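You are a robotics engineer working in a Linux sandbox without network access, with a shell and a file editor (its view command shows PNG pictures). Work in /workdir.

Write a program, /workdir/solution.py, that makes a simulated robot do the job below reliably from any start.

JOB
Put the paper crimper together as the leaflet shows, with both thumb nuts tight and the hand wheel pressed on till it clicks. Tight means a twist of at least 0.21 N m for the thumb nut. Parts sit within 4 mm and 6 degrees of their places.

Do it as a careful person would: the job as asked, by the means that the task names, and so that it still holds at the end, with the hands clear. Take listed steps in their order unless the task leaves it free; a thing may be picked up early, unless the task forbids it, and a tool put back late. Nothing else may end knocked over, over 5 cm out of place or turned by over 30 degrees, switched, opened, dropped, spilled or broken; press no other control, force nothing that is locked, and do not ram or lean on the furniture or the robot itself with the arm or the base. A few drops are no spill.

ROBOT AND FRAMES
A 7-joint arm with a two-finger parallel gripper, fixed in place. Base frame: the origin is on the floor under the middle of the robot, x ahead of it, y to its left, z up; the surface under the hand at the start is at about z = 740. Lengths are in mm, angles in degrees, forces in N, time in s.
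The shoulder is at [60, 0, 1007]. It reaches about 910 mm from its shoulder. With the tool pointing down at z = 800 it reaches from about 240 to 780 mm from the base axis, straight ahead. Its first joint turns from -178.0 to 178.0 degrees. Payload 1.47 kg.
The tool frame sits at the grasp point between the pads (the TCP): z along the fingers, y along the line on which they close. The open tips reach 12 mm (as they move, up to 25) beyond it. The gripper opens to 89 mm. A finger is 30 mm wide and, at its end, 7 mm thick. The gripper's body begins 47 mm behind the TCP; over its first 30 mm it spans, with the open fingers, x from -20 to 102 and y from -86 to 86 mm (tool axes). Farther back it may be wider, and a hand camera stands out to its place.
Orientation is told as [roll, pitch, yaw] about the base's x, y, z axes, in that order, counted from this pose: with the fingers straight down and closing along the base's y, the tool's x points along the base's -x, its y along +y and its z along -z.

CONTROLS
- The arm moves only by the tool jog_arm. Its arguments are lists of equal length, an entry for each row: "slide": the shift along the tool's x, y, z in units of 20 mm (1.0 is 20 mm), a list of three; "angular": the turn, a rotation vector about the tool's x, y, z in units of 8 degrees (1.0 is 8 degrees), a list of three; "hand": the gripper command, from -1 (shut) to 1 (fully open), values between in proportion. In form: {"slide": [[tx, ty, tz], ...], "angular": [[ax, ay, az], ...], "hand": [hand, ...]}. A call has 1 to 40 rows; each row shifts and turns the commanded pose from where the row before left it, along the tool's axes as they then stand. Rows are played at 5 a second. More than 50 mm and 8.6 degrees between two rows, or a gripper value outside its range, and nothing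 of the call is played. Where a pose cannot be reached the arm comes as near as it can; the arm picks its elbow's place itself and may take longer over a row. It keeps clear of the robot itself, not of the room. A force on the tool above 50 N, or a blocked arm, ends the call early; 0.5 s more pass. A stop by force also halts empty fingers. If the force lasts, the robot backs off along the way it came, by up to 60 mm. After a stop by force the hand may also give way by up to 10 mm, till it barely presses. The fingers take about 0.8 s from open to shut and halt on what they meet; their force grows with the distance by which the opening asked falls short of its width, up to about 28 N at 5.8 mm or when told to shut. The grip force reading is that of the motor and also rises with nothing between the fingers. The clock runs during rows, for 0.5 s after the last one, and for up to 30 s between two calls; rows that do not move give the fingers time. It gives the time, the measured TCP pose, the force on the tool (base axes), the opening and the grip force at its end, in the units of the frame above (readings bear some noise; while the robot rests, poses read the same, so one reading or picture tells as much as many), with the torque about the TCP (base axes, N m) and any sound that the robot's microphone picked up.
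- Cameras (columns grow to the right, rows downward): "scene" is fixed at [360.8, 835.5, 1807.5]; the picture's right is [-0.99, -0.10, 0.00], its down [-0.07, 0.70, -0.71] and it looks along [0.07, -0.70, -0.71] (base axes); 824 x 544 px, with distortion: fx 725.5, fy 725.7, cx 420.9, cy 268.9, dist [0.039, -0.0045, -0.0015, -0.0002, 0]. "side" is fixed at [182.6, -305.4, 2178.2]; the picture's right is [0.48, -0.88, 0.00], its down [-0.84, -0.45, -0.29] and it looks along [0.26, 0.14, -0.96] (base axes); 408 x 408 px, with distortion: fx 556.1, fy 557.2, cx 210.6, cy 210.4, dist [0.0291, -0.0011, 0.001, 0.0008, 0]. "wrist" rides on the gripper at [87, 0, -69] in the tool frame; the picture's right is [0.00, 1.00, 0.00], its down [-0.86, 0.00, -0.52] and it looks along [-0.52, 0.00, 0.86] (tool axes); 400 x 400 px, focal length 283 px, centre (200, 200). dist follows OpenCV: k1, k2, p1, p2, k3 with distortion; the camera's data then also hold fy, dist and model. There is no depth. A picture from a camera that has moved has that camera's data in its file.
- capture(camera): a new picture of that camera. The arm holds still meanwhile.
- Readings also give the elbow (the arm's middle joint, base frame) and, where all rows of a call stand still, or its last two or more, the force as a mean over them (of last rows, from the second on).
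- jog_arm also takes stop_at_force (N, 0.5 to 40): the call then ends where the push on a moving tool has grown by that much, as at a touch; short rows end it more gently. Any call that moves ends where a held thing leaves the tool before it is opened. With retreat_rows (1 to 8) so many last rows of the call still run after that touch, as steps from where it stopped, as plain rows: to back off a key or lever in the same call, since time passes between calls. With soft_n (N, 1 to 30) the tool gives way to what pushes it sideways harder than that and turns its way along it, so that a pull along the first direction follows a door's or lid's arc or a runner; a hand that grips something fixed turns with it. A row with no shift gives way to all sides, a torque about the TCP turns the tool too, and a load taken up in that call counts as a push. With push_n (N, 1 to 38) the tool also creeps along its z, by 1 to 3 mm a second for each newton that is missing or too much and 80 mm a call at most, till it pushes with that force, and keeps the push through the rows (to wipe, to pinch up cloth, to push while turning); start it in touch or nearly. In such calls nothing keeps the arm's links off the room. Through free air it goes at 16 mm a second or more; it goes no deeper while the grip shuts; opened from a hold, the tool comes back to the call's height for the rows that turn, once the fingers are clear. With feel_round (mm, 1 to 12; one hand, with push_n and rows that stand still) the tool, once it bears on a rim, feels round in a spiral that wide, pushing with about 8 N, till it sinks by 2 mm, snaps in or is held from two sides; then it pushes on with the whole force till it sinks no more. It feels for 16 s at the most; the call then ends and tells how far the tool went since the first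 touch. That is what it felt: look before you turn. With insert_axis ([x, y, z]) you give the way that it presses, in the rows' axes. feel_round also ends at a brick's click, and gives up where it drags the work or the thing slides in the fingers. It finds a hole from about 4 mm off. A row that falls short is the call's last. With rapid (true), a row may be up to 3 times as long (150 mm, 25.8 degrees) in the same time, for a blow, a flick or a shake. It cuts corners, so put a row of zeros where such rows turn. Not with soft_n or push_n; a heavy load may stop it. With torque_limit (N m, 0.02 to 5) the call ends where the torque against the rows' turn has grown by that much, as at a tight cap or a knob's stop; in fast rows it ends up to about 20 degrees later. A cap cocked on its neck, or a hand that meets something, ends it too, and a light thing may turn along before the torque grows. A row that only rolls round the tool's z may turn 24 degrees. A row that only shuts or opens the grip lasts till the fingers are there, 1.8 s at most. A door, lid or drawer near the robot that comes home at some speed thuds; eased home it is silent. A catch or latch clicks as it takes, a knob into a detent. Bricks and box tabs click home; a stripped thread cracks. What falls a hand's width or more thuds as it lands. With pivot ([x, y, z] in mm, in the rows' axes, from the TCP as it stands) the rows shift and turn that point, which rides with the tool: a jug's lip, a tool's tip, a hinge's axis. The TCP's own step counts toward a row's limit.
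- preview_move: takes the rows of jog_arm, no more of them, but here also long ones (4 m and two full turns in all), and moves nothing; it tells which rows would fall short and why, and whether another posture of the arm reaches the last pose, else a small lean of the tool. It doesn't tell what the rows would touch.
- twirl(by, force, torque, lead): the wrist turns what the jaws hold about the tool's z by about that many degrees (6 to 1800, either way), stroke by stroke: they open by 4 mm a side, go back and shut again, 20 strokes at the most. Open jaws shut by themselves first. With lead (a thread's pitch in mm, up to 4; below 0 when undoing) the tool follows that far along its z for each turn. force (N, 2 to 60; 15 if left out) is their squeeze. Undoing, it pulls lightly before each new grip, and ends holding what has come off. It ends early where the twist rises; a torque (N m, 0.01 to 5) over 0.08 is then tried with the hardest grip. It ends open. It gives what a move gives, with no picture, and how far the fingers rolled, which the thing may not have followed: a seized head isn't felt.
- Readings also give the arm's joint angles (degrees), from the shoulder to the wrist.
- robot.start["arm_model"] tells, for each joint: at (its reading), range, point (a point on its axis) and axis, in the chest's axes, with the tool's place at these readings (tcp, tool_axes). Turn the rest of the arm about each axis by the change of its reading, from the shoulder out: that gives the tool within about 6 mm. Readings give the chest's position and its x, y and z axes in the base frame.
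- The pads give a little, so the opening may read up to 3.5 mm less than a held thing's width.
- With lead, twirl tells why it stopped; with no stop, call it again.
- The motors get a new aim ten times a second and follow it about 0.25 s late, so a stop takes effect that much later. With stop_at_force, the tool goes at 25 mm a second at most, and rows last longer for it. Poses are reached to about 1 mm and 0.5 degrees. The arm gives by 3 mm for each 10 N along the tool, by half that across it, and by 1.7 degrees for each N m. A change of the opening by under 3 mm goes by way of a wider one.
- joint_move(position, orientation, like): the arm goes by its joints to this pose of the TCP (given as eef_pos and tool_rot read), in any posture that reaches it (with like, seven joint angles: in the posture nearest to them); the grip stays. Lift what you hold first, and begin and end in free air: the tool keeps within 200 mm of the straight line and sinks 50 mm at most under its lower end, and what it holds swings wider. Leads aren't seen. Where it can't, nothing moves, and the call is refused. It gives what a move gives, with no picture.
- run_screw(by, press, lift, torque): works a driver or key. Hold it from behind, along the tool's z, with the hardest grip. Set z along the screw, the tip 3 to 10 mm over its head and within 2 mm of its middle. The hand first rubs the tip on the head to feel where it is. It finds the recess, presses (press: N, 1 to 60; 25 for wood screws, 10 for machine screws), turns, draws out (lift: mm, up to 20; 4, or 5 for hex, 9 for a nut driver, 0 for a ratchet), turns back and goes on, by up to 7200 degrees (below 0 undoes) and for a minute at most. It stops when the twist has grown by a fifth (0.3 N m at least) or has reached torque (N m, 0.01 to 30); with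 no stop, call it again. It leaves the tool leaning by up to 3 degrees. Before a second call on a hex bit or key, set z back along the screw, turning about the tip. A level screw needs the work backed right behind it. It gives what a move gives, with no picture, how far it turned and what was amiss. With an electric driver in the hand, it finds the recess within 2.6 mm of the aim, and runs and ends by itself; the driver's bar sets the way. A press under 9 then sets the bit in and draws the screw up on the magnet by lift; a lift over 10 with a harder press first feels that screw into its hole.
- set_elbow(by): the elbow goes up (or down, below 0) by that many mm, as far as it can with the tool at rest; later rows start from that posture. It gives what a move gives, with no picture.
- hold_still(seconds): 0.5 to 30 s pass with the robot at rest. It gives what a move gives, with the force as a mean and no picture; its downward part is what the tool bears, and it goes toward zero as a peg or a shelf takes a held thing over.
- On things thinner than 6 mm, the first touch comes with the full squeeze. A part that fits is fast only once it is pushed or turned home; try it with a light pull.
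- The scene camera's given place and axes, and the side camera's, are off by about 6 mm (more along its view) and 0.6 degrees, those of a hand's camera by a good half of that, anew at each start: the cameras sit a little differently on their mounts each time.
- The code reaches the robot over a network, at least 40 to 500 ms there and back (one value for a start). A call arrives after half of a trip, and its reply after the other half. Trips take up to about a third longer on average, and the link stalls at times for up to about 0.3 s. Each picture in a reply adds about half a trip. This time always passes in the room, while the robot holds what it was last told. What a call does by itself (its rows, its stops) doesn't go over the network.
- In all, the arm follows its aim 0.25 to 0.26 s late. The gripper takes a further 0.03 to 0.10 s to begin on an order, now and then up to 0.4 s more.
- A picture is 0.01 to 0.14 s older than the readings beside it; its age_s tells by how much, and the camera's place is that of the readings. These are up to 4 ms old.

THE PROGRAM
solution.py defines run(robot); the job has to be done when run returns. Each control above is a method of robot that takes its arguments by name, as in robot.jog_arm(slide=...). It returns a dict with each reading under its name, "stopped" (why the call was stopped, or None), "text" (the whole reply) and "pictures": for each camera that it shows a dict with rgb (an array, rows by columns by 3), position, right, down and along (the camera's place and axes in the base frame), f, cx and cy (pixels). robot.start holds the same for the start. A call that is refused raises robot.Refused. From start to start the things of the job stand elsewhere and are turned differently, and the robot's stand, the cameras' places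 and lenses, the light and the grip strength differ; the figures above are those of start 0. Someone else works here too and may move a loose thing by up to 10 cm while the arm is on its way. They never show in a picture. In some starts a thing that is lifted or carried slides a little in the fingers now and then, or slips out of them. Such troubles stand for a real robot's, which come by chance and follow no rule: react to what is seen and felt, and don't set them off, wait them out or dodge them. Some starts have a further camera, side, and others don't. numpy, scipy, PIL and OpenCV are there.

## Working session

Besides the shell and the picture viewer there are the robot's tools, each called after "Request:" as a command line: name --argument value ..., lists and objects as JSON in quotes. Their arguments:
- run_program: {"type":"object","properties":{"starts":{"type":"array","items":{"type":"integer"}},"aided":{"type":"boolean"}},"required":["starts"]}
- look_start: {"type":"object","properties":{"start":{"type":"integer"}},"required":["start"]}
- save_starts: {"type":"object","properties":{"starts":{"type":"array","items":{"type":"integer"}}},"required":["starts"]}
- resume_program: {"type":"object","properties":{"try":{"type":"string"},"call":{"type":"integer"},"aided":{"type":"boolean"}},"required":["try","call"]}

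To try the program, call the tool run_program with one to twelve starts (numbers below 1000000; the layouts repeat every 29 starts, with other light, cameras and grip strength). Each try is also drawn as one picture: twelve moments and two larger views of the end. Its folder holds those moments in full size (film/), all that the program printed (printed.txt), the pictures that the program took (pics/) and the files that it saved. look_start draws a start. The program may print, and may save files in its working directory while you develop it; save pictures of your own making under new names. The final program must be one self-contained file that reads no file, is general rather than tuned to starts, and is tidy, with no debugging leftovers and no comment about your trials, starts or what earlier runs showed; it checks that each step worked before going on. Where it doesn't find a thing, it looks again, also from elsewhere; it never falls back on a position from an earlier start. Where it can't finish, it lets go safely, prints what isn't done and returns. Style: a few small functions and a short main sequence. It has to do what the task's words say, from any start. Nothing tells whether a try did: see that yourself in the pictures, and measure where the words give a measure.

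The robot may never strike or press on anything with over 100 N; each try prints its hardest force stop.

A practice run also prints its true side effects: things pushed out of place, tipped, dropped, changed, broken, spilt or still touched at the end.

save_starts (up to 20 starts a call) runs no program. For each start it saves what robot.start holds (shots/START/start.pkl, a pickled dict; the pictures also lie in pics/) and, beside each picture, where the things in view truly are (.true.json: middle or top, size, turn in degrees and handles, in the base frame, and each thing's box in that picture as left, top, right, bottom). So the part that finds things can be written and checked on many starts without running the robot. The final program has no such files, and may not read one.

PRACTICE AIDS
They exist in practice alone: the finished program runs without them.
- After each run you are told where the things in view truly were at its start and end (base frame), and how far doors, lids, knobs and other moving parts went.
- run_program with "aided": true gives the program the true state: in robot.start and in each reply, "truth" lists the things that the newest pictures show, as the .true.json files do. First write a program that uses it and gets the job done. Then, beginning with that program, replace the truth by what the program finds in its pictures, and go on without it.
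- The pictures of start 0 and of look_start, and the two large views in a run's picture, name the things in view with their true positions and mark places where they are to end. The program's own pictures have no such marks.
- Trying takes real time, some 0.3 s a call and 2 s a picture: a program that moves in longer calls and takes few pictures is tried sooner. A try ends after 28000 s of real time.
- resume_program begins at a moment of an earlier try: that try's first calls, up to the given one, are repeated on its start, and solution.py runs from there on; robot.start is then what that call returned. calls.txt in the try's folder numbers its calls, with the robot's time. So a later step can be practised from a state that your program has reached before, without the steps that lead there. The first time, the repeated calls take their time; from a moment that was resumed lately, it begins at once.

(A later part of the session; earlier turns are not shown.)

```bash
cd /workdir && ls && wc -l src/*.py && diff -r src v/src_024 | head -300
```

```text
dev
pics
runs
shots
solution.py
src
start0
stats.py
v
  195 src/10_geometry.py
  117 src/20_models.py
  361 src/30_vision.py
  122 src/40_arm.py
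  222 src/50_bench.py
  420 src/60_work.py
 1437 total
diff -r src/10_geometry.py v/src_024/10_geometry.py
166,170d165
<     def top(self):
<         corners = self.corners
<         return corners[corners[:, 2] > corners[:, 2].max() - 2].mean(0)
< 
<     @property
diff -r src/60_work.py v/src_024/60_work.py
177,208c177,188
< def is_on_edge(part):
<     """The bridge plate is too long to be turned off its edge in the fingers."""
<     return part.kind is BRIDGE and abs(part.pose[2, 1]) > .45 and part.height < 2
< 
< 
< def freeing_moves(bench, part):
<     """Twists of a part's top that tip it off its edge, or that take it to where the fingers can get round it."""
<     if is_on_edge(part):
<         yield np.r_[-25 * part.pose[:2, 2] / norm(part.pose[:2, 2]), 0, 0, 0, 0]
<     for x, y, yaw in sorted(product(range(-32, 33, 8), range(-32, 33, 8), range(-40, 41, 20)), key=norm)[1:]:
<         move = np.array([x, y, 0, 0, 0, yaw])
<         path = [Thing(part.shape, pose(part.top + (0, 0, 3)) @ twist(move * share) @ pose(-part.top) @ part.pose)
<                 for share in (.5, 1)]
<         if all(gap(moved, thing) > 0 for moved in path for thing in bench.things if thing is not part) and any(
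<                 bench.room(path[1].pose @ grip.pose, grip.opening, part) > 4
<                 for grip in grips_across(path[1], (0,), (0,), (0,), (14,))):
<             yield move
< 
< 
< def nudge(bench, part):
<     """Presses the shut finger tips lightly on a part that they cannot grip, and drags it along."""
<     arm, top = bench.arm, pose(part.top)
<     tools = [turn(z=yaw) @ shift(x, 0, tip_reach(0)) @ HOLD for x, yaw in product((0, -8, 8), range(0, 360, 45))]
<     for move in freeing_moves(bench, part):
<         for tool in tools:
<             if all(bench.room(top @ twist(move * share) @ tool, 0, part) > 2 for share in (0, .5, 1)):
<                 arm.open(0)
<                 bench.travel(shift(z=LIFT) @ top @ tool)
<                 bench.loose.remove(part)
<                 if arm.slide((top @ tool)[:3, 3] - (0, 0, 4), touch=2):
<                     arm.jog([untwist(inv(tool) @ twist(move / 10) @ tool)] * 10, push_n=4)
<                 return
---
> def tip_over(bench, part):
>     """Pushes the top of a part toward where its underside faces, so that it falls on that."""
>     arm, corners = bench.arm, part.corners
>     top, way = corners[corners[:, 2] > corners[:, 2].max() - 2].mean(0), turn(z=heading(-part.pose[:, 2:]))
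>     tools = [pose(top) @ way @ shift(-30, 0, tip_reach(0) - 6) @ turn(z=yaw) @ HOLD for yaw in range(0, 360, 45)]
>     if grip := choose_grip(bench, part, [Grip(inv(part.pose) @ tool, 0, 0) for tool in tools], 3):
>         tool = part.pose @ grip.pose
>         arm.open(0)
>         bench.travel(shift(z=LIFT) @ tool)
>         if not arm.slide(tool[:3, 3], touch=4):
>             arm.slide(tool[:3, 3] + 28 * way[:3, 0], touch=4)
>         bench.loose.remove(part)
229c209,210
<         part, grip = (parts[0], None) if is_on_edge(parts[0]) else next_grip(bench, step, parts)
---
>         on_edge = parts[0].kind is BRIDGE and abs(parts[0].pose[2, 1]) > .45 and parts[0].height < 2
>         part, grip = (parts[0], None) if on_edge else next_grip(bench, step, parts)
231c212,213
<             nudge(bench, part)
---
>             if not part.upright:
>                 tip_over(bench, part)
```

```bash
cd /workdir; cat dev/build.py; cat dev/harness.py
```

```text
import glob,sys
s=''.join(open(f).read() for f in sorted(glob.glob('/workdir/src/*.py'))).rstrip('\n')+'\n'
open('/workdir/dev/sol.py','w').write(s)
for extra in sys.argv[1:]: s+='\n\n'+open(f'/workdir/dev/{extra}.py').read()
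open('/workdir/solution.py','w').write(s)
# ======== dev harness
import warnings; warnings.simplefilter('ignore', UserWarning)
import time as _time, pickle as _pickle, traceback as _tb
np.set_printoptions(suppress=True, precision=2, linewidth=220, legacy='1.25')
_LOG, _N, _BENCH, _VIEWS, _LAST, _TRUTH = [], [0], [], [], [0], [[]]
def log(*a):
    with open('log.txt', 'a') as f: print(*a, file=f)
def _p(T):
    e = Rotation.from_matrix(T[:3, :3]).as_euler('xyz', degrees=True); return np.r_[T[:3, 3], e].round(1)
_STATES = {}
_nm = lambda t: t.kind.name if t.kind else next(k for k in ('FRAME', 'WALL', 'LEAFLET', 'ROLLER_REST') if globals()[k] is t.shape)
def _snap():
    if _BENCH:
        b = _BENCH[0]; L = lambda T: None if T is None else T.tolist()
        nm = _nm
        _STATES[_N[0]] = dict(mount=L(b.arm.mount), frame=L(b.frame), wall=b.wall and float(b.wall), hand=b.arm.hand, aim=L(b.arm.aim), offset=L(b.arm.camera_offset),
            held=b.held and (nm(b.held), L(b.held.pose)), gripped=b.gripped and (None, nm(b.gripped), L(b.gripped.pose), float(b.gripped.score)), fitted=[(nm(t), L(t.pose)) for t in b.fitted.values()], width=b.width, **{k: [(nm(t), L(t.pose)) for t in getattr(b, k)] for k in ('fixed', 'rest', 'loose')})
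def restore(robot):
    s = _STATE; robot.start = dict(robot.start); robot.start.setdefault('arm_model', _MODEL); robot.start['chest position'] = _CHEST
    robot.start['pictures'] = {'wrist': dict(position=[0, 0, 0], right=[1, 0, 0], down=[0, 1, 0], along=[0, 0, 1])}
    if 'eef_pos' not in robot.start: robot.start.update(robot.hold_still(seconds=.5), pictures=robot.start['pictures'])
    b = Bench(robot); K = {k.name: k for k in KINDS}; A = np.array
    mk = lambda n, T: Thing(K[n].shape, A(T), K[n]) if n in K else Thing(globals()[n], A(T))
    b.arm.mount, b.frame, b.wall, b.arm.hand, b.arm.aim, b.arm.camera_offset = A(s['mount']), A(s['frame']), s['wall'], s['hand'], A(s['aim']), A(s['offset'])
    b.held = s['held'] and mk(*s['held'])
    b.surveys = 1
    if g := s.get('gripped'): b.gripped = mk(g[1], g[2]); b.gripped.score = g[3]
    for k in ('fixed', 'rest', 'loose', 'fitted'): setattr(b, k, [mk(*t) for t in s.get(k, [])])
    b.fitted = dict(zip(STEPS, b.fitted)); b.width = s.get('width')
    return b
class _Robot:
    def __init__(s, r): s.r = r; s.start = r.start; s.Refused = r.Refused
    def __getattr__(s, name):
        def call(**kw):
            _snap(); out = getattr(s.r, name)(**kw); _N[0] += 1
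            if name == 'capture':
                _TRUTH[0] = out.get('truth') or []
                if isinstance(_TRUTH[0], dict): _TRUTH[0] = _TRUTH[0].get('things', [])
                return out
            if name == 'jog_arm':
                d = f"{len(kw['slide'])}x{(np.sum(kw['slide'], 0) * 20).round(1)} w{(kw['hand'][-1] + 1) * 44.45:.0f} " + str({k: v for k, v in kw.items() if k not in ('slide', 'angular', 'hand')} or '')
            elif name == 'joint_move': d = f"err {(np.array(out['eef_pos']) - kw['position']).round(1)}"
            else: d = str(kw)
            known = ('time', 'eef_pos', 'tool_rot', 'force', 'wrist_torque', 'gripper_width', 'grip_force', 'joint angles', 'elbow', 'chest')
            extra = [l.split('; the commanded')[0] for l in out['text'].split('\n') if l and not l.startswith(known + ('joints allow', 'mean force'))]
            log(f"#{_N[0]} t{out['time']:.0f} {name[:5]} {d} -> {out['eef_pos']} {out['tool_rot']} F{out['force']} w{out['gripper_width']}", *extra, '' if name != 'twirl' else out['wrist_torque'])
            return out
        return call
def _wrap(owner, name, show):
    f = getattr(owner, name) if not isinstance(owner, dict) else owner[name]
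    def g(*a, **k):
        try: r = f(*a, **k)
        except (Setback, Unfinished): raise
        except Exception: log(_tb.format_exc()); raise
        s = show(r, *a, **k)
        if s is not None: log(f'   @{_N[0]} {name}', s)
        return r
    if isinstance(owner, dict): owner[name] = g
    else: setattr(owner, name, g)
def _keep(v, *a, **k):
    b = _BENCH[0]; _LAST[0] = v
    _VIEWS.append(dict(n=_N[0], truth=_TRUTH[0], fixed=[(_nm(t), t.pose) for t in b.fixed], tool=v.tool, mount=v.mount, opening=v.opening, frame=b.frame, f=v.focal,
                       held=b.held and (b.held.kind.name, b.held.pose), fitted=[(t.kind.name, t.pose) for t in b.fitted.values()], loose=[(t.kind and t.kind.name, t.pose) for t in b.loose]))
_wrap(Bench, '__init__', lambda r, b, *a: _BENCH.append(b))
_wrap(Arm, 'look', _keep)
_wrap(Bench, 'explore', lambda r, b: f'mount {untwist(inv(CAMERA_MOUNT) @ b.arm.mount)} frame {_p(b.frame)} wall {b.wall:.0f} leaflets {[_p(t.pose)[[0,1,5]] for t in b.fixed[2:]]}')
_wrap(Bench, 'note_parts', lambda r, b, *a, **k: ' '.join(f'{t.kind.name.split()[-1]}{t.middle[:2].round().astype(int)}{t.score:.2f}{"" if t.upright else "F"}' for t in b.loose if t.kind) + f' MISSING {[k.name for k in b.missing()]}')
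_wrap(Bench, 'recheck', lambda r, b, p: f'{r} {p.kind.name} {_p(p.pose)} up {p.pose[2, 2]:.0f}' + _near(p))
def _near(p):
    t = min((t for t in _TRUTH[0] if t['name'] == p.kind.name), key=lambda t: norm(t['centre'] - p.middle), default=None)
    return f" TRUE err {(t['centre'] - p.middle).round(1)} tilt {t['tilt']}" if t else ''
def _truth(b):
    tr = [t for t in _TRUTH[0] if t['name'] == b.held.kind.name]; v = _LAST[0]
    if not tr: return ''
    t = min(tr, key=lambda t: norm(t['centre'] - v.tool[:3, 3])); return f" TRUE {apply(inv(v.tool), t['centre']).round(1)} tilt {t['tilt']}"
_wrap(Bench, 'note_hold', lambda r, b: f'{r} {b.held.kind.name} {b.held.middle} s{b.gripped.score:.2f}' + _truth(b))
_wrap(Bench, 'check_hold', lambda r, b: f'{b.held.middle}' + _truth(b))
_G = globals()
_wrap(_G, 'choose_grip', lambda r, b, p, g, l: None if l == 8 else f'{p.kind.name} {_p(p.pose)} of {len(g)} -> {r and (_p(p.pose @ r.pose @ FINGERS_DOWN), round(r.width), round(b.room(p.pose @ r.pose, r.opening, p), 1))}')
_wrap(_G, 'fetch', lambda r, b, s: f'----- holds {s.kind.name}')
_wrap(_G, 'set_down', lambda r, b, s: f'----- SETDOWN {b.loose[-1].kind.name} {_p(b.loose[-1].pose)}')
_wrap(_G, 'sits_in', lambda r, p, s: f'{r} {p.kind.name} {untwist(inv(s) @ p.pose)} s{p.score:.2f}')
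_wrap(_G, 'carry_out', lambda r, b, s: f'===== True {s.kind.name}')
_wrap(_G, 'find_stray', lambda r, v, k, spot, g: f'STRAY {k.name} spot {apply(inv(_BENCH[0].frame), spot).round()}' + (f' -> {apply(inv(_BENCH[0].frame), r.middle).round()} up {r.pose[2, 2]:.2f} s{r.score:.2f}' + _near(r) if r else ''))
_wrap(_G, 'review', lambda r, b, s: f'REVIEW {len(b.fitted)}')
_wrap(_G, 'nudge', lambda r, b, p: f'TIPOVER {p.kind.name} {p not in b.loose} {untwist(inv(b.frame) @ p.pose).round()}')
def _setback(self, *a): log(f'   @{_N[0]} !!!!! SETBACK', *a)
Setback.__init__ = _setback
_run = globals().get('experiment', run)
def run(robot):
    try: _run(_Robot(robot))
    except Exception as e:
        log(_tb.format_exc()); print('ERR', repr(e)[:200])
    _snap(); _pickle.dump(_VIEWS, open('views.pkl', 'wb')); _pickle.dump((_STATES, robot.start.get('arm_model'), robot.start.get('chest position')), open('states.pkl', 'wb'))
```

```bash
cd /workdir && cat src/10_geometry.py src/20_models.py
```

```text
"""Puts the paper crimper together, step by step as its leaflet shows.

Things are found by fitting their outlines to pictures of the hand camera.
A pose is a 4 x 4 matrix in the base frame; lengths are in mm, angles in degrees.
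"""
from contextlib import suppress
from dataclasses import dataclass
from functools import cache, cached_property, partial
from itertools import combinations, pairwise, product

import cv2
import numpy as np
from scipy.spatial import ConvexHull
from scipy.spatial.transform import Rotation

inv, norm = np.linalg.inv, np.linalg.norm

TABLE = 740


class Setback(Exception):
    """Something went amiss that another attempt may mend."""


class Unfinished(Exception):
    """The job cannot be carried on."""


# ---------------------------------------------------------------- poses

def pose(position=(0, 0, 0), rotation=np.eye(3)):
    T = np.eye(4)
    T[:3, :3], T[:3, 3] = rotation, position
    return T


def shift(x=0, y=0, z=0):
    return pose((x, y, z))


def turn(x=0, y=0, z=0):
    return pose(rotation=Rotation.from_rotvec([x, y, z], degrees=True).as_matrix())


def twist(v):
    return shift(*v[:3]) @ turn(*v[3:])


def untwist(T):
    return np.r_[T[:3, 3], Rotation.from_matrix(T[:3, :3]).as_rotvec(degrees=True)]


def apply(T, points):
    return np.asarray(points, float) @ T[:3, :3].T + T[:3, 3]


def heading(T):
    return np.degrees(np.arctan2(T[1, 0], T[0, 0]))


# ---------------------------------------------------------------- shapes

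def box(x0, x1, y0, y1, z0, z1):
    return np.array(list(product((x0, x1), (y0, y1), (z0, z1))), float)


def prism(outline, start, end, axis):
    return np.array([np.insert(np.array(p, float), axis, t) for t in (start, end) for p in outline])


def polygon(radius, corners, centre=(0, 0)):
    a = (np.arange(corners) + .5) * 2 * np.pi / corners
    return centre + radius * np.c_[np.cos(a), np.sin(a)]


def edge_samples(solid, spacing):
    """Rows of point, tangent and the two face normals along the edges of a convex solid."""
    hull = ConvexHull(solid)
    for face, side in product(range(len(hull.simplices)), range(3)):
        other = hull.neighbors[face, side]
        a, b = hull.equations[face, :3], hull.equations[other, :3]
        if other > face and a @ b < .9999:
            p, q = solid[np.delete(hull.simplices[face], side)]
            count = max(1, round(norm(q - p) / spacing))
            for t in (np.arange(count) + .5) / count:
                yield p + t * (q - p), (q - p) / norm(q - p), a, b


def ring_samples(centre, radius, normal):
    """The same rows round the mouth of a hole in a face."""
    normal = np.array(normal, float)
    for c, s in polygon(1, 16):
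        out = c * np.roll(normal, 1) + s * np.roll(normal, 2)
        yield centre + radius * out, np.cross(normal, out), normal, normal


class Shape:
    """A union of convex solids; with a spacing, it also knows the edges that pictures show."""

    def __init__(self, solids, colour=None, spacing=None, holes=()):
        self.solids, self.colour = solids, colour
        self.corners = np.vstack(solids)
        self.low, self.high = self.corners.min(0), self.corners.max(0)
        self.middle = (self.low + self.high) / 2
        self.faces = [np.unique(ConvexHull(s).equations.round(5), axis=0) for s in solids]
        if spacing:
            self.add_edges(spacing, holes)
            grid = np.array(list(product(*np.linspace(self.low, self.high, 9)[1:-1].T)))
            self.core = grid[self.distance(grid) < 0]

    def add_edges(self, spacing, holes):
        edges = np.array([row for s in self.solids for row in edge_samples(s, spacing)])
        point, tangent, a, b = edges.transpose(1, 0, 2)
        solid = sum((self.distance(point + .1 * (c * a + s * np.cross(tangent, a))) < 0) * 1
                    for c, s in polygon(1, 16))
        sharp = (a * b).sum(1) < .8
        real = np.where(sharp, (solid != 8) & (solid < 15), solid < 10)
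        rings = np.array([row for hole in holes for row in ring_samples(*hole)]).reshape(-1, 4, 3)
        self.edges = np.vstack([edges[real], rings])
        self.sharp = np.r_[sharp[real], np.ones(len(rings), bool)]

    @cached_property
    def skeleton(self):
        """The corners, and points along the edges."""
        spacing = max(5, norm(self.high - self.low) / 60)
        return np.vstack([self.corners, *(row[0] for s in self.solids for row in edge_samples(s, spacing))])

    def distance(self, points):
        """A lower bound of each point's distance from the shape, below 0 inside."""
        return np.min([(points @ f[:, :3].T + f[:, 3]).max(1) for f in self.faces], axis=0)

    def hides(self, points, eye, margin=-.05):
        """Which of the points the shape, grown by the margin, hides from the eye."""
        hidden = np.zeros(len(points), bool)
        for f in self.faces:
            rate = (eye - points) @ f[:, :3].T + 1e-9
            cross = (margin - points @ f[:, :3].T - f[:, 3]) / rate
            hidden |= np.where(rate > 0, cross, 1).min(1) > np.where(rate < 0, cross, 0).max(1) + 3e-4
        return hidden

    def seen_from(self, eye):
        """Points and tangents of the edges that the eye sees, and which of them are outline."""
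        point, tangent, a, b = self.edges.transpose(1, 0, 2)
        front_a, front_b = (((eye - point) * n).sum(1) > 0 for n in (a, b))
        seen = np.flatnonzero(np.where(self.sharp, front_a | front_b, front_a ^ front_b))
        seen = seen[~self.hides(point[seen], eye)]
        return point[seen], tangent[seen], (front_a ^ front_b)[seen]


@dataclass(eq=False)
class Thing:
    shape: Shape
    pose: np.ndarray
    kind: object = None
    score: float = 0

    @property
    def middle(self):
        return apply(self.pose, self.shape.middle)

    @property
    def corners(self):
        return apply(self.pose, self.shape.corners)

    @property
    def top(self):
        corners = self.corners
        return corners[corners[:, 2] > corners[:, 2].max() - 2].mean(0)

    @property
    def height(self):
        """Of its lowest point over the table."""
        return self.corners[:, 2].min() - TABLE

    @property
    def upright(self):
        return self.pose[2, 2] > .997

    def distance(self, points):
        return self.shape.distance(apply(inv(self.pose), points))


def gap(a, b, enough=30):
    """About the distance between two things, as long as it is less than enough."""
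    least = enough
    for one, other in ((a, b), (b, a)):
        low, high, T = one.shape.low - enough, one.shape.high + enough, inv(one.pose) @ other.pose
        corners = apply(T, other.shape.corners)
        if (corners.min(0) > high).any() or (corners.max(0) < low).any():
            return enough
        points = apply(T, other.shape.skeleton)
        least = one.shape.distance(points[((points > low) & (points < high)).all(1)]).min(initial=least)
    return least


# ---------------------------------------------------------------- the kit
# A part's origin is under its middle, and the fingers close along its y.
# The frame's origin is on the table; the paper runs along its x, the rollers lie along its y.

SIDES = (1, -1)
UP = (0, 0, 1)
STUDS = [(-21, 50), (21, -50)]


def frame_shape():
    solids, screws = [box(-69.7, 69.7, -74.6, 74.6, 0, 10.2)], []
    for s, t in product(SIDES, SIDES):
        post = [(t * 10.2, 10.2), (t * 29.8, 10.2), (t * 29.8, 86.9), (t * 12, 86.9), (t * 10.2, 84.5)]
        solids += [prism(post, s * 44.3, s * 55.8, 1), prism(polygon(2.8, 12, (s * 43, t * 13)), 44, 52.6, 2)]
        screws.append(((t * 59, s * 65, 12.2), 3.7, UP))
    for s, stud in zip(SIDES, STUDS):
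        solids += [box(-10.2, 10.2, s * 44.3, s * 55.8, 10.2, 18), box(s * 35.3, s * 50.7, -20.6, 20.6, 10.2, 44),
                   prism(polygon(3, 12, stud), 86.9, 107, 2)]
    return Shape(solids, "green", 3, screws)


def block_shape():
    solids = [box(-4.4, 4.4, -9.1, 9.1, 0, 18.5)]
    for s in SIDES:
        solids.append(prism([(s * 4.4, 0), (s * 9.4, 0), (s * 9.4, 28), (s * 6.5, 28), (s * 4.4, 24.7)], -9.1, 9.1, 1))
        solids += [box(s * 9.4, s * 13.95, t * 6.8, t * 9.1, 0, 28) for t in SIDES]
    return Shape(solids, "brass", 1.3)


def roller_shape(colour, long_end):
    body, shaft = polygon(13.9, 24, (0, 14)), polygon(4, 16, (0, 14))
    return Shape([prism(body, -39, 39, 0), prism(shaft, -long_end, 61.5, 0)], colour, 2)


def guide_shape():
    lips = [box(-22, 22, s * 24.3, s * 27.8, 0, 16) for s in SIDES]
    return Shape([box(-22, 22, -24.3, 24.3, 0, 8.1)] + lips, "grey", 2, [((0, s * 13, 8.1), 3.4, UP) for s in SIDES])


def bridge_shape():
    tabs = [box(s * 45, s * 55, -8.8, 8.8, 0, 12) for s in SIDES]
    holes = [((y, -x, 20), 3.35, UP) for x, y in STUDS]
    return Shape([box(-60, 60, -29.1, 29.1, 12, 20)] + tabs, "green", 2.5, holes)


def nut_shape():
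    disc, boss = prism(polygon(13.8, 12), 5, 15.2, 2), prism(polygon(7.5, 12), 0, 5, 2)
    return Shape([disc, boss], "black", 2, [((0, 0, 15.2), 3.4, UP), ((0, 0, 0), 3.4, (0, 0, -1))])


def wheel_shape():
    """Its hole is in the face toward -x."""
    return Shape([prism(polygon(19.1, 8, (0, 18)), -12.4, 12.4, 0)], "red", 1.5)


UPRIGHT, ON_SIDE, ON_END, UPSIDE_DOWN = turn(), turn(x=90), turn(y=90), turn(x=180)
RESTS = [UPRIGHT, ON_SIDE, inv(ON_SIDE), ON_END, inv(ON_END), UPSIDE_DOWN]


@dataclass(eq=False)
class Kind:
    name: str
    shape: Shape
    count: int
    symmetry: int           # it looks the same when turned by this much about its z
    width: float            # between the pads
    tip: float              # height of the finger tips over its underside, when held
    raised: float = 0       # height of its underside over the table, as it is laid out
    fallen: tuple = ON_SIDE, ON_END, UPSIDE_DOWN    # the other ways in which it can lie


BLOCK = Kind("bearing block", block_shape(), 4, 180, 18, 14)
DRIVE = Kind("drive roller", roller_shape("red", 82), 1, 360, 27, 6, raised=7, fallen=(UPRIGHT,))
ROLLER = Kind("top roller", roller_shape("cream", 61.5), 1, 180, 27, 6, raised=7, fallen=(UPRIGHT,))
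GUIDE = Kind("paper guide", guide_shape(), 2, 180, 56, 2.5)
BRIDGE = Kind("bridge plate", bridge_shape(), 1, 180, 58, 8, fallen=(turn(x=30.6), ON_SIDE, ON_END, UPSIDE_DOWN))
NUT = Kind("thumb nut", nut_shape(), 2, 30, 27, 2.5, fallen=(ON_SIDE, UPSIDE_DOWN))
WHEEL = Kind("hand wheel", wheel_shape(), 1, 180, 36, 7, fallen=(ON_END,))
KINDS = [DRIVE, ROLLER, BRIDGE, WHEEL, BLOCK, NUT, GUIDE]

FRAME = frame_shape()
SHAFT_END = Shape([prism(polygon(4, 16, (0, 14)), -82, -65, 0)], spacing=1)
LEAFLET = Shape([prism([(2, 0), (0, 4), (146, 266), (200, 0)], -210, 210, 1)], spacing=8)
ROLLER_REST = Shape([box(-58, 58, -48, 48, 0, 5)] + [box(s * 42, s * 54, -52, 52, 0, 24) for s in SIDES], "brass")
WALL = Shape([box(0, 1200, -100, 0, 0, 900)])


# ---------------------------------------------------------------- the hand

FULLY_OPEN = 88.9
FINGERS_DOWN = turn(y=180)
CAMERA_MOUNT = pose((86.8, 0, -69), Rotation.from_euler("xz", [-31.15, 90], degrees=True).as_matrix())


def tip_reach(opening):
    """How far the finger tips stand beyond the TCP; they swing on links 55 mm long."""
    return np.sqrt(55 ** 2 - (opening / 2 - 9) ** 2) - 30


@cache
def finger_shape(opening):
    y, z = opening / 2, tip_reach(opening)
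    return Shape([part for s in SIDES for part in (box(-15, 15, s * y, s * (y + 7), z - 37, z),
                                                   box(-8, 8, s * (y + 7), s * (y + 12), z - 40, z - 14),
                                                   box(-17, 17, s * (y + 3), s * (y + 20), z - 56, z - 37),
                                                   box(-17, 17, s * (y + 3), s * (y + 40), z - 72, z - 50))])


@cache
def hand_shape(opening):
    y = max(opening / 2 + 42, 60)
    body = [box(-20, 20, -y, y, -77, -47), box(-38, 38, -55, 55, -150, -77), box(-68, -38, -30, 30, -135, -77),
            prism(polygon(46, 12), -290, -150, 2)]
    camera = [box(68, 104, -18, 18, -88, -47), box(38, 80, -9, 9, -135, -80)]
    return Shape(finger_shape(opening).solids + body + camera)
```

```bash
cd /workdir && cat src/30_vision.py
```

```text
# ---------------------------------------------------------------- pictures

def colour_masks(rgb):
    """Which pixels have each of the kit's colours, with the table taken as grey."""
    image = cv2.GaussianBlur(rgb.astype(np.float32) + 1, (0, 0), .7)
    light = image.mean(2)
    tint = np.median((image / light[..., None])[(light > 60) & (light < 235)], axis=0)
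    r, g, b = (image / tint).transpose(2, 0, 1)
    spread = 1 - np.minimum(np.minimum(r, g), b) / np.maximum(np.maximum(r, g), b)
    around = cv2.blur(cv2.morphologyEx(light, cv2.MORPH_CLOSE, np.ones((85, 85))), (31, 31))
    shade = light / np.minimum(around, np.median(light) * 1.1)
    glare = (rgb > 240).any(2) & (rgb > 200).all(2)
    return {"green": (g > 1.05 * r) & (g > 1.08 * b) & (r > .9 * b),
            "brass": (b < .86 * r) & (g - b > .58 * (r - b)) & (g < 1.02 * r) | glare,
            "red": (g < .68 * r) & (np.abs(g - b) < .13 * r),
            "cream": (b < .96 * r) & (b > .65 * r) & (g > .93 * r) & (g < 1.03 * r) | glare,
            "grey": (spread < .18) & (b > .95 * r) & (shade > .4) | glare,
            "black": np.clip(4.2 - 5 * shade, 0, 1) * (spread < .35)}


class View:
    """A picture of the hand camera, with the tool's pose and what may hide things in it."""

    def __init__(self, picture, tool, mount, opening, screens=()):
        self.tool, self.mount, self.opening = tool, mount, opening
        self.focal, self.centre = picture["f"], np.array([picture["cx"], picture["cy"]])
        self.screens = [Thing(finger_shape(round(opening)), tool), *screens]
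        self.rgb = np.asarray(picture["rgb"])
        self.size = np.array(self.rgb.shape[1::-1])
        r, g, b = np.float32(self.rgb * (180 / max(np.median(self.rgb), 60))).transpose(2, 0, 1)
        self.image = cv2.GaussianBlur(np.dstack([(r + g + b) / 3, r - g, b - (r + g) / 2]), (0, 0), .5)
        self.colours = colour_masks(self.rgb)

    @property
    def camera(self):
        return self.tool @ self.mount

    @cached_property
    def edge_maps(self):
        """For eight directions, how clear an edge of that direction lies at or beside each pixel."""
        dx, dy = (cv2.Sobel(self.image, cv2.CV_32F, *order) / 8 for order in ((1, 0), (0, 1)))
        xx, yy, xy = (dx * dx).sum(2), (dy * dy).sum(2), (dx * dy).sum(2)
        clarity, angle = (xx + yy) / (xx + yy + 25), np.arctan2(2 * xy, xx - yy) / 2
        return [cv2.blur(clarity * np.cos(angle - k * np.pi / 8) ** 10, (2, 2)) for k in range(8)]

    def pixels(self, points):
        seen = apply(inv(self.camera), points)
        return seen[:, :2] / np.maximum(seen[:, 2:], 1) * self.focal + self.centre

    def on_level(self, pixels, z):
        rays = np.c_[(np.atleast_2d(pixels) - self.centre) / self.focal, np.ones(np.size(pixels) // 2)]
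        rays = rays @ self.camera[:3, :3].T
        return self.camera[:3, 3] + rays * (z - self.camera[2, 3]) / np.minimum(rays[:, 2:], -1e-3)

    def shows(self, points, screened=True):
        """Which of the points lie in the picture, with nothing known before them."""
        uv = self.pixels(points)
        shown = (uv > 2).all(1) & (uv < self.size - 3).all(1)
        for screen in self.screens if screened else ():
            back = inv(screen.pose)
            shown &= ~screen.shape.hides(apply(back, points), apply(back, self.camera[:3, 3]), .4)
        return shown

    def edges(self, shape, T, screened=True):
        """Points, pixels, normals in the picture and weights of the edges that a shape would show."""
        point, tangent, outline = shape.seen_from(apply(inv(T), self.camera[:3, 3]))
        point, ahead = apply(T, point), apply(T, point + .1 * tangent)
        uv = self.pixels(point)
        along = self.pixels(ahead) - uv
        length = norm(along, axis=1)
        keep = self.shows(point, screened) & (length > .01)
        normal = along[keep, ::-1] * (-1, 1) / length[keep, None]
        weight = length[keep] / length.max(initial=.01) * np.where(outline[keep], 1, .5)
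        return point[keep], uv[keep], normal, weight

    def nearest_edge(self, uv, normal, reach):
        """How far along each normal the picture has an edge, and how clear that is (0 to 1)."""
        steps = np.arange(-reach - 1, reach + 1.01, .5)
        profile = 0
        for aside in (-1, 0, 1):
            at = (uv + aside * normal[:, ::-1] * (-1, 1))[:, None] + steps[:, None] * normal[:, None]
            profile += cv2.remap(self.image, at.astype(np.float32), None, cv2.INTER_CUBIC,
                                 borderMode=cv2.BORDER_REPLICATE) / 3
        slope = norm(profile[:, 2:] - profile[:, :-2], axis=2)
        before, here, after, steps = slope[:, :-2], slope[:, 1:-1], slope[:, 2:], steps[2:-2]
        merit = (here >= before) * (here > after) * (here > 2) * np.sqrt(here) * np.exp(-1.4 * (steps / reach) ** 2)
        best = np.arange(len(uv)), merit.argmax(1)
        fine = .25 * (before - after)[best] / np.minimum((before - 2 * here + after)[best], -1e-6)
        found = merit[best] > 0
        return found * (steps[best[1]] + fine), found * np.minimum(here[best] / 10, 1)

    def silhouette(self, thing, grow=0):
        mask = np.zeros(self.rgb.shape[:2], np.uint8)
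        for solid in thing.shape.solids:
            uv = self.pixels(apply(thing.pose, solid)).clip(-5000, 5000)
            cv2.fillConvexPoly(mask, cv2.convexHull(uv.round().astype(np.int32)), 1)
        return cv2.dilate(mask, np.ones((2 * grow + 1,) * 2)) > 0

    def sample(self, image, points):
        u, v = self.pixels(points).round().astype(int).clip(0, self.size - 1).T
        return image[v, u]


# ---------------------------------------------------------------- fitting shapes to pictures

# How far a pose may be off, along and about its axes.
ON_TABLE = np.array([20, 20, 1e-3, 1e-3, 1e-3, 30])
NEAR_TABLE = np.array([20, 20, 8, 1, 1, 5])
ANY_WAY = np.array([20, 20, 20, 18, 18, 25])
UNROLLED = np.array([20, 20, 20, 1e-3, 18, 25])     # it does not show how far a roller has rolled
JUST_GRIPPED = np.array([3, .5, 1e-3, 1e-3, 1e-3, 1e-3])
IN_FINGERS = np.array([.7, .5, 1.5, 1e-3, 1.5, 1e-3])
IN_SEAT = np.array([2, 2, 2, 2, 2, 2])


def edge_misses(view, shape, T, reach):
    """A shape's edge points, by how many pixels the picture's edges miss them, the weights of the
    misses, and how each changes as its point moves."""
    point, uv, normal, weight = view.edges(shape, T)
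    if not len(point):
        return point, weight, weight, point
    miss, clarity = view.nearest_edge(uv, normal, reach)
    seen = apply(inv(view.camera), point)
    rate = np.c_[normal, -(normal * seen[:, :2]).sum(1) / seen[:, 2]] * view.focal / seen[:, 2:]
    return point, miss, weight * clarity, rate @ view.camera[:3, :3].T


def sensitivity(point, rate, axes):
    """How the misses change as the points shift along and turn about the given axes."""
    rate = rate @ axes[:3, :3]
    return np.c_[rate, np.radians(np.cross(apply(inv(axes), point), rate))]


def robust_step(rows, miss, weight, reach, moved, spread):
    """The step that best removes the misses, where strays count little and a prior holds it back."""
    step, prior = np.zeros(len(spread)), 1 / spread ** 2
    for _ in range(6):
        w = weight / (1 + ((miss - rows @ step) / (.25 * reach)) ** 2)
        step = np.linalg.solve(rows.T @ (rows * w[:, None]) + np.diag(prior), rows.T @ (w * miss) - prior * moved)
    return step


def fit(views, shape, T, spread=ON_TABLE, axes=None, reaches=(4, 3, 2, 1.5, 1.5)):
    """Moves the pose T till the shape's edges lie on those of the views."""
    axes = pose(apply(T, shape.middle)) if axes is None else axes
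    moved = np.zeros(6)
    for reach in reaches:
        now = axes @ twist(moved) @ inv(axes) @ T
        point, miss, weight, rate = map(np.concatenate, zip(*(edge_misses(v, shape, now, reach) for v in views)))
        moved += robust_step(sensitivity(point, rate, axes @ twist(moved)), miss, weight, reach, moved, spread)
    return axes @ twist(moved) @ inv(axes) @ T


def match(views, shape, T):
    """How much of a shape's edges in sight the pictures bear out, and how much is in sight."""
    borne = total = 0
    for view in views:
        _, uv, normal, weight = view.edges(shape, T)
        if len(uv) >= 20:
            miss, clarity = view.nearest_edge(uv, normal, 2)
            borne, total = borne + weight @ (clarity * np.exp(-(miss / .9) ** 2)), total + weight.sum()
    return borne, total


def support(views, shape, T):
    borne, total = match(views, shape, T)
    return borne / max(total, 1)


def likeness(views, shape, T):
    """How well a part at this pose agrees with the pictures in outline and colour, from 0 to 1."""
    core = apply(T, shape.core)
    coloured = np.concatenate([view.sample(view.colours[shape.colour], core[view.shows(core)]) for view in views])
    return support(views, shape, T) * min(1, 2 * coloured.sum() / max(len(coloured), 1))


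def best_part(views, kind, poses):
    """The part at that pose which explains most of the pictures; a plain side fits more easily than a rich one."""
    parts = [Thing(kind.shape, T, kind, likeness(views, kind.shape, T)) for T in poses]
    return max(parts, key=lambda part: (part.score - .3) * match(views, kind.shape, part.pose)[1], default=None)


def calibrate(views, frame, guess):
    """Fits the camera's mount and the frame's pose together, to views of the frame from many sides."""
    moved, spread = np.r_[guess[:3], 0, 0, 0, guess[3:], 0, 0, 0, 0], np.r_[5, 5, 8, .6, .6, .6, ON_TABLE]
    for reach in (6, 5, 4, 3, 2, 2, 1.5, 1.5, 1.5, 1.5):
        here, found = frame @ twist(moved[6:]), []
        for view in views:
            view.mount = CAMERA_MOUNT @ twist(moved[:6])
            point, miss, weight, rate = edge_misses(view, FRAME, here, reach)
            found.append((np.c_[-sensitivity(point, rate, view.camera), sensitivity(point, rate, here)], miss, weight))
        moved += robust_step(*map(np.concatenate, zip(*found)), reach, moved, spread)
    return CAMERA_MOUNT @ twist(moved[:6]), frame @ twist(moved[6:])


# ---------------------------------------------------------------- searching pictures

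def search(view, shape, poses, radius, keep=3):
    """Slides the shape's edges at each of the poses over the picture; gives the best placings."""
    layers = np.float32([*view.edge_maps, view.colours.get(shape.colour, 0 * view.edge_maps[0])])
    layers = np.pad(layers, ((0, 0), (radius, radius), (radius, radius)))
    windows = np.lib.stride_tricks.sliding_window_view(layers, (2 * radius + 1,) * 2, axis=(1, 2))
    found = []
    for T in poses:
        _, uv, normal, weight = view.edges(shape, T, screened=False)
        core = apply(T, shape.core[::3])
        core = view.pixels(core[view.shows(core, screened=False)]).round().astype(int)
        if len(uv) < 20:
            continue
        some = slice(None, None, 1 + len(uv) // 200)
        u, v = uv[some].round().astype(int).T
        direction = (np.arctan2(normal[some, 1], normal[some, 0]) * 8 / np.pi).round().astype(int) % 8
        merit = np.tensordot(weight[some] / weight[some].sum(), windows[direction, v, u], 1)
        merit += .4 * windows[8, core[:, 1], core[:, 0]].sum(0) / max(len(core), 1)
        middle = apply(T, shape.middle)
        offset = np.array(np.unravel_index(merit.argmax(), merit.shape))[::-1] - radius
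        moved = view.on_level(view.pixels([middle]) + offset, middle[2])[0]
        found.append((merit.max(), pose(moved - middle) @ T))
    return [T for _, T in sorted(found, key=lambda item: -item[0])[:keep]]


def lying_at(kind, xy, yaw, rest=None):
    """The pose of a part with its middle over xy: as it is laid out, or resting in another way."""
    T = turn(z=yaw) @ (np.eye(4) if rest is None else rest)
    lowest = apply(T, kind.shape.corners)[:, 2].min() - (kind.raised if rest is None else 0)
    return pose([*(xy - apply(T, kind.shape.middle)[:2]), TABLE - lowest]) @ T


def placings(view, kind, T, radius):
    """The likeliest poses of a part that rests as at T, but at any heading and up to radius (mm) away."""
    middle = apply(T, kind.shape.middle)
    scale = view.focal / norm(view.camera[:3, 3] - middle)
    step = min(10, np.degrees(4.5 / (scale * kind.shape.high[0])))
    yaws = np.arange(0, kind.symmetry if abs(T[2, 2]) > .99 else 360, step)
    poses = [pose(middle) @ turn(z=yaw) @ pose(-middle) @ T for yaw in yaws]
    return search(view, kind.shape, poses, int(radius * scale) + 1)


def part_on_table(views, kind, xy, radius, rests, guess=None):
    """The best part of a kind that lies round xy in one of these ways, or near a guess."""
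    starts = [lying_at(kind, xy, 0, rest) for rest in rests] + ([] if guess is None else [guess])
    poses = [T for start in starts for T in placings(views[0], kind, start, radius)] + starts[len(rests):]
    return best_part(views, kind, [fit(views, kind.shape, T) for T in poses])


def find_parts(views, kinds, free, fallen):
    """All likely parts of these kinds on the table, among the free pixels of the first view."""
    view, found = views[0], []
    scale = view.focal / (view.camera[2, 3] - TABLE)
    for kind in kinds:
        cue, size = np.float32(view.colours[kind.shape.colour]), min((kind.shape.high - kind.shape.low)[:2]) * scale
        if kind.shape.colour == "grey":     # like the table, so only edges with grey on both sides tell
            cue = 2 * np.max(view.edge_maps, axis=0) * cv2.erode(cue, np.ones((7, 7)))
        left = free.copy()
        for _ in range(kind.count + 5):
            dense = cv2.GaussianBlur(cue * left, (0, 0), .45 * size)
            v, u = np.unravel_index((dense * left).argmax(), dense.shape)
            if dense[v, u] < .15:
                break
            xy = view.on_level((u, v), TABLE + kind.raised + kind.shape.middle[2])[0, :2]
            part = part_on_table(views, kind, xy, 6 + .6 * kind.shape.high[0], (None, *kind.fallen * fallen))
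            left &= cv2.circle(np.ones(left.shape, np.uint8), (int(u), int(v)), int(.6 * size), 0, -1) > 0
            if part and part.score > .3:
                part.score *= view.shows(apply(part.pose, kind.shape.core)).mean()
                left &= ~view.silhouette(part, 3)
                found.append(part)
                if part.score > .5:
                    free = free & ~view.silhouette(part, 3)
    return found


def odd_spot(views, shape, xy, known):
    """The point round xy at which the views show most of the shape's colour that no known thing accounts for."""
    grid, votes = np.mgrid[-100:101:4, -100:101:4, 6:120:4].reshape(3, -1).T + (*xy, TABLE), 1
    for thing in known:
        grid = grid[thing.distance(grid) > 4]
    for view in views:
        odd = view.colours[shape.colour] > .5
        if shape.colour == "grey":
            odd &= np.any([view.silhouette(thing) for thing in known], axis=0)
        for thing in known:
            if thing.shape.colour in (shape.colour, None):
                odd &= ~view.silhouette(thing, 1)
        votes = votes * (.05 + view.sample(cv2.GaussianBlur(np.float32(odd), (0, 0), .6 * shape.high[0]), grid))
    return grid[votes.argmax()]


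def find_stray(views, kind, spot, guesses):
    """The best part of a kind that lies any way, on or against other things: near a spot or one of the guesses."""
    tilts = [turn(), turn(y=30), turn(y=-30)] + ([] if kind in (DRIVE, ROLLER, WHEEL) else [turn(x=35), turn(x=-35)])
    starts = [pose(spot) @ tilt @ rest @ pose(-kind.shape.middle) for tilt in tilts for rest in (UPRIGHT, *kind.fallen)]
    poses = [T for view in views for start in starts + guesses for T in placings(view, kind, start, kind.shape.high[0])[:1]]
    spread, reaches = UNROLLED if kind in (DRIVE, ROLLER) else ANY_WAY, (10, 8, 6, 4, 3, 2, 2, 1.5, 1.5)
    return best_part(views, kind, [fit(views, kind.shape, T, spread, T @ pose(kind.shape.middle), reaches)
                                   for T in guesses + poses])


def shows_hole(view, T):
    """Whether the wheel's face toward -x has the hole, judged by the face in sight; None if neither is."""
    eye = apply(inv(T), view.camera[:3, 3]) - WHEEL.shape.middle
    face = np.copysign(WHEEL.shape.high[0], eye[0])
    disc = np.vstack([polygon(r, 16) for r in range(1, 9)])
    points = apply(T, np.insert(disc, 0, face, axis=1) + WHEEL.shape.middle)
    if abs(eye[0]) < .4 * norm(eye) or not view.shows(points).all():
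        return None
    colour, shading = view.sample(view.image, points)[:, :2], np.c_[np.ones(len(disc)), disc, disc ** 2, disc.prod(1)]
    detail = colour - shading @ np.linalg.lstsq(shading, colour, rcond=None)[0]
    return bool((norm(detail.std(0)) > .085 * norm(colour.mean(0))) == (face < 0))


def right_way_round(view, kind, T):
    """Turns a pose about if the wheel's hole or the drive roller's long end shows at the other end."""
    turned = T @ turn(z=180)
    if kind is DRIVE:
        return turned if support([view], SHAFT_END, turned) > support([view], SHAFT_END, T) + .1 else T
    return turned if kind is WHEEL and shows_hole(view, T) is False else T


def find_frame(view):
    """The frame stands where a picture from above is greenest in the size of its plate."""
    size = int(140 * view.focal / (view.camera[2, 3] - TABLE))
    dense = cv2.blur(view.colours["green"].astype(np.float32), (size, size), borderType=cv2.BORDER_CONSTANT)
    v, u = np.unravel_index(dense.argmax(), dense.shape)
    middle = pose(view.on_level((u, v), TABLE)[0])
    poses = search(view, FRAME, [middle @ turn(z=yaw) for yaw in range(-45, 46, 3)], size // 2)
    frames = [fit([view], FRAME, T) for T in poses]
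    return max(frames, key=lambda T: support([view], FRAME, T), default=None)


def rough_errors(views, frame):
    """The camera's shift on its mount and the frame's on the table that explain where the frame seems to be."""
    rows, errors = [], []
    for view in views:
        poses = search(view, FRAME, [frame @ shift(z=z) for z in (-12, -6, 0, 6, 12)], 45)
        poses = [fit([view], FRAME, T, NEAR_TABLE) for T in poses]
        seen = max(poses, key=lambda T: support([view], FRAME, T), default=frame)
        rows += [*np.c_[-(inv(frame) @ view.camera)[:3, :3], np.eye(3, 2)]]
        errors += [*(inv(frame) @ seen)[:3, 3]]
    return np.linalg.lstsq(rows, errors, rcond=None)[0]


def find_leaflet(views, near):
    """The leaflet that stands near this point and faces the robot."""
    def merit(T):
        return match(views, LEAFLET, T)[0]

    poses = [pose(near + (0, y, 0)) @ turn(z=yaw) for y in (-60, 0, 60) for yaw in range(-24, 25, 2)]
    best = max((fit(views, LEAFLET, T) for view in views for T in search(view, LEAFLET, poses, 45)),
               key=merit, default=poses[len(poses) // 2])
    return max((fit(views, LEAFLET, best @ shift(x, y)) for x in (-14, -7, 0) for y in range(-24, 25, 8)), key=merit)


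def find_wall(view, frame):
    """The y of the table's right edge, where a wall stands."""
    ys = np.arange(frame[1, 3] - 380, view.on_level((view.size[0] - 8, 100), TABLE)[0, 1], -1)
    uv = view.pixels([(x, y, TABLE) for y in ys for x in range(560, 860, 10)]).reshape(len(ys), -1, 2)
    light = cv2.remap(view.image, np.float32(uv), None, cv2.INTER_LINEAR, borderMode=cv2.BORDER_REPLICATE)[..., 0]
    step = np.median(np.abs(light[4:] - light[:-4]), axis=1)
    return ys[np.argmax(step > .7 * step.max()) + 2] if step.max() > 5 else ys[-1]
```

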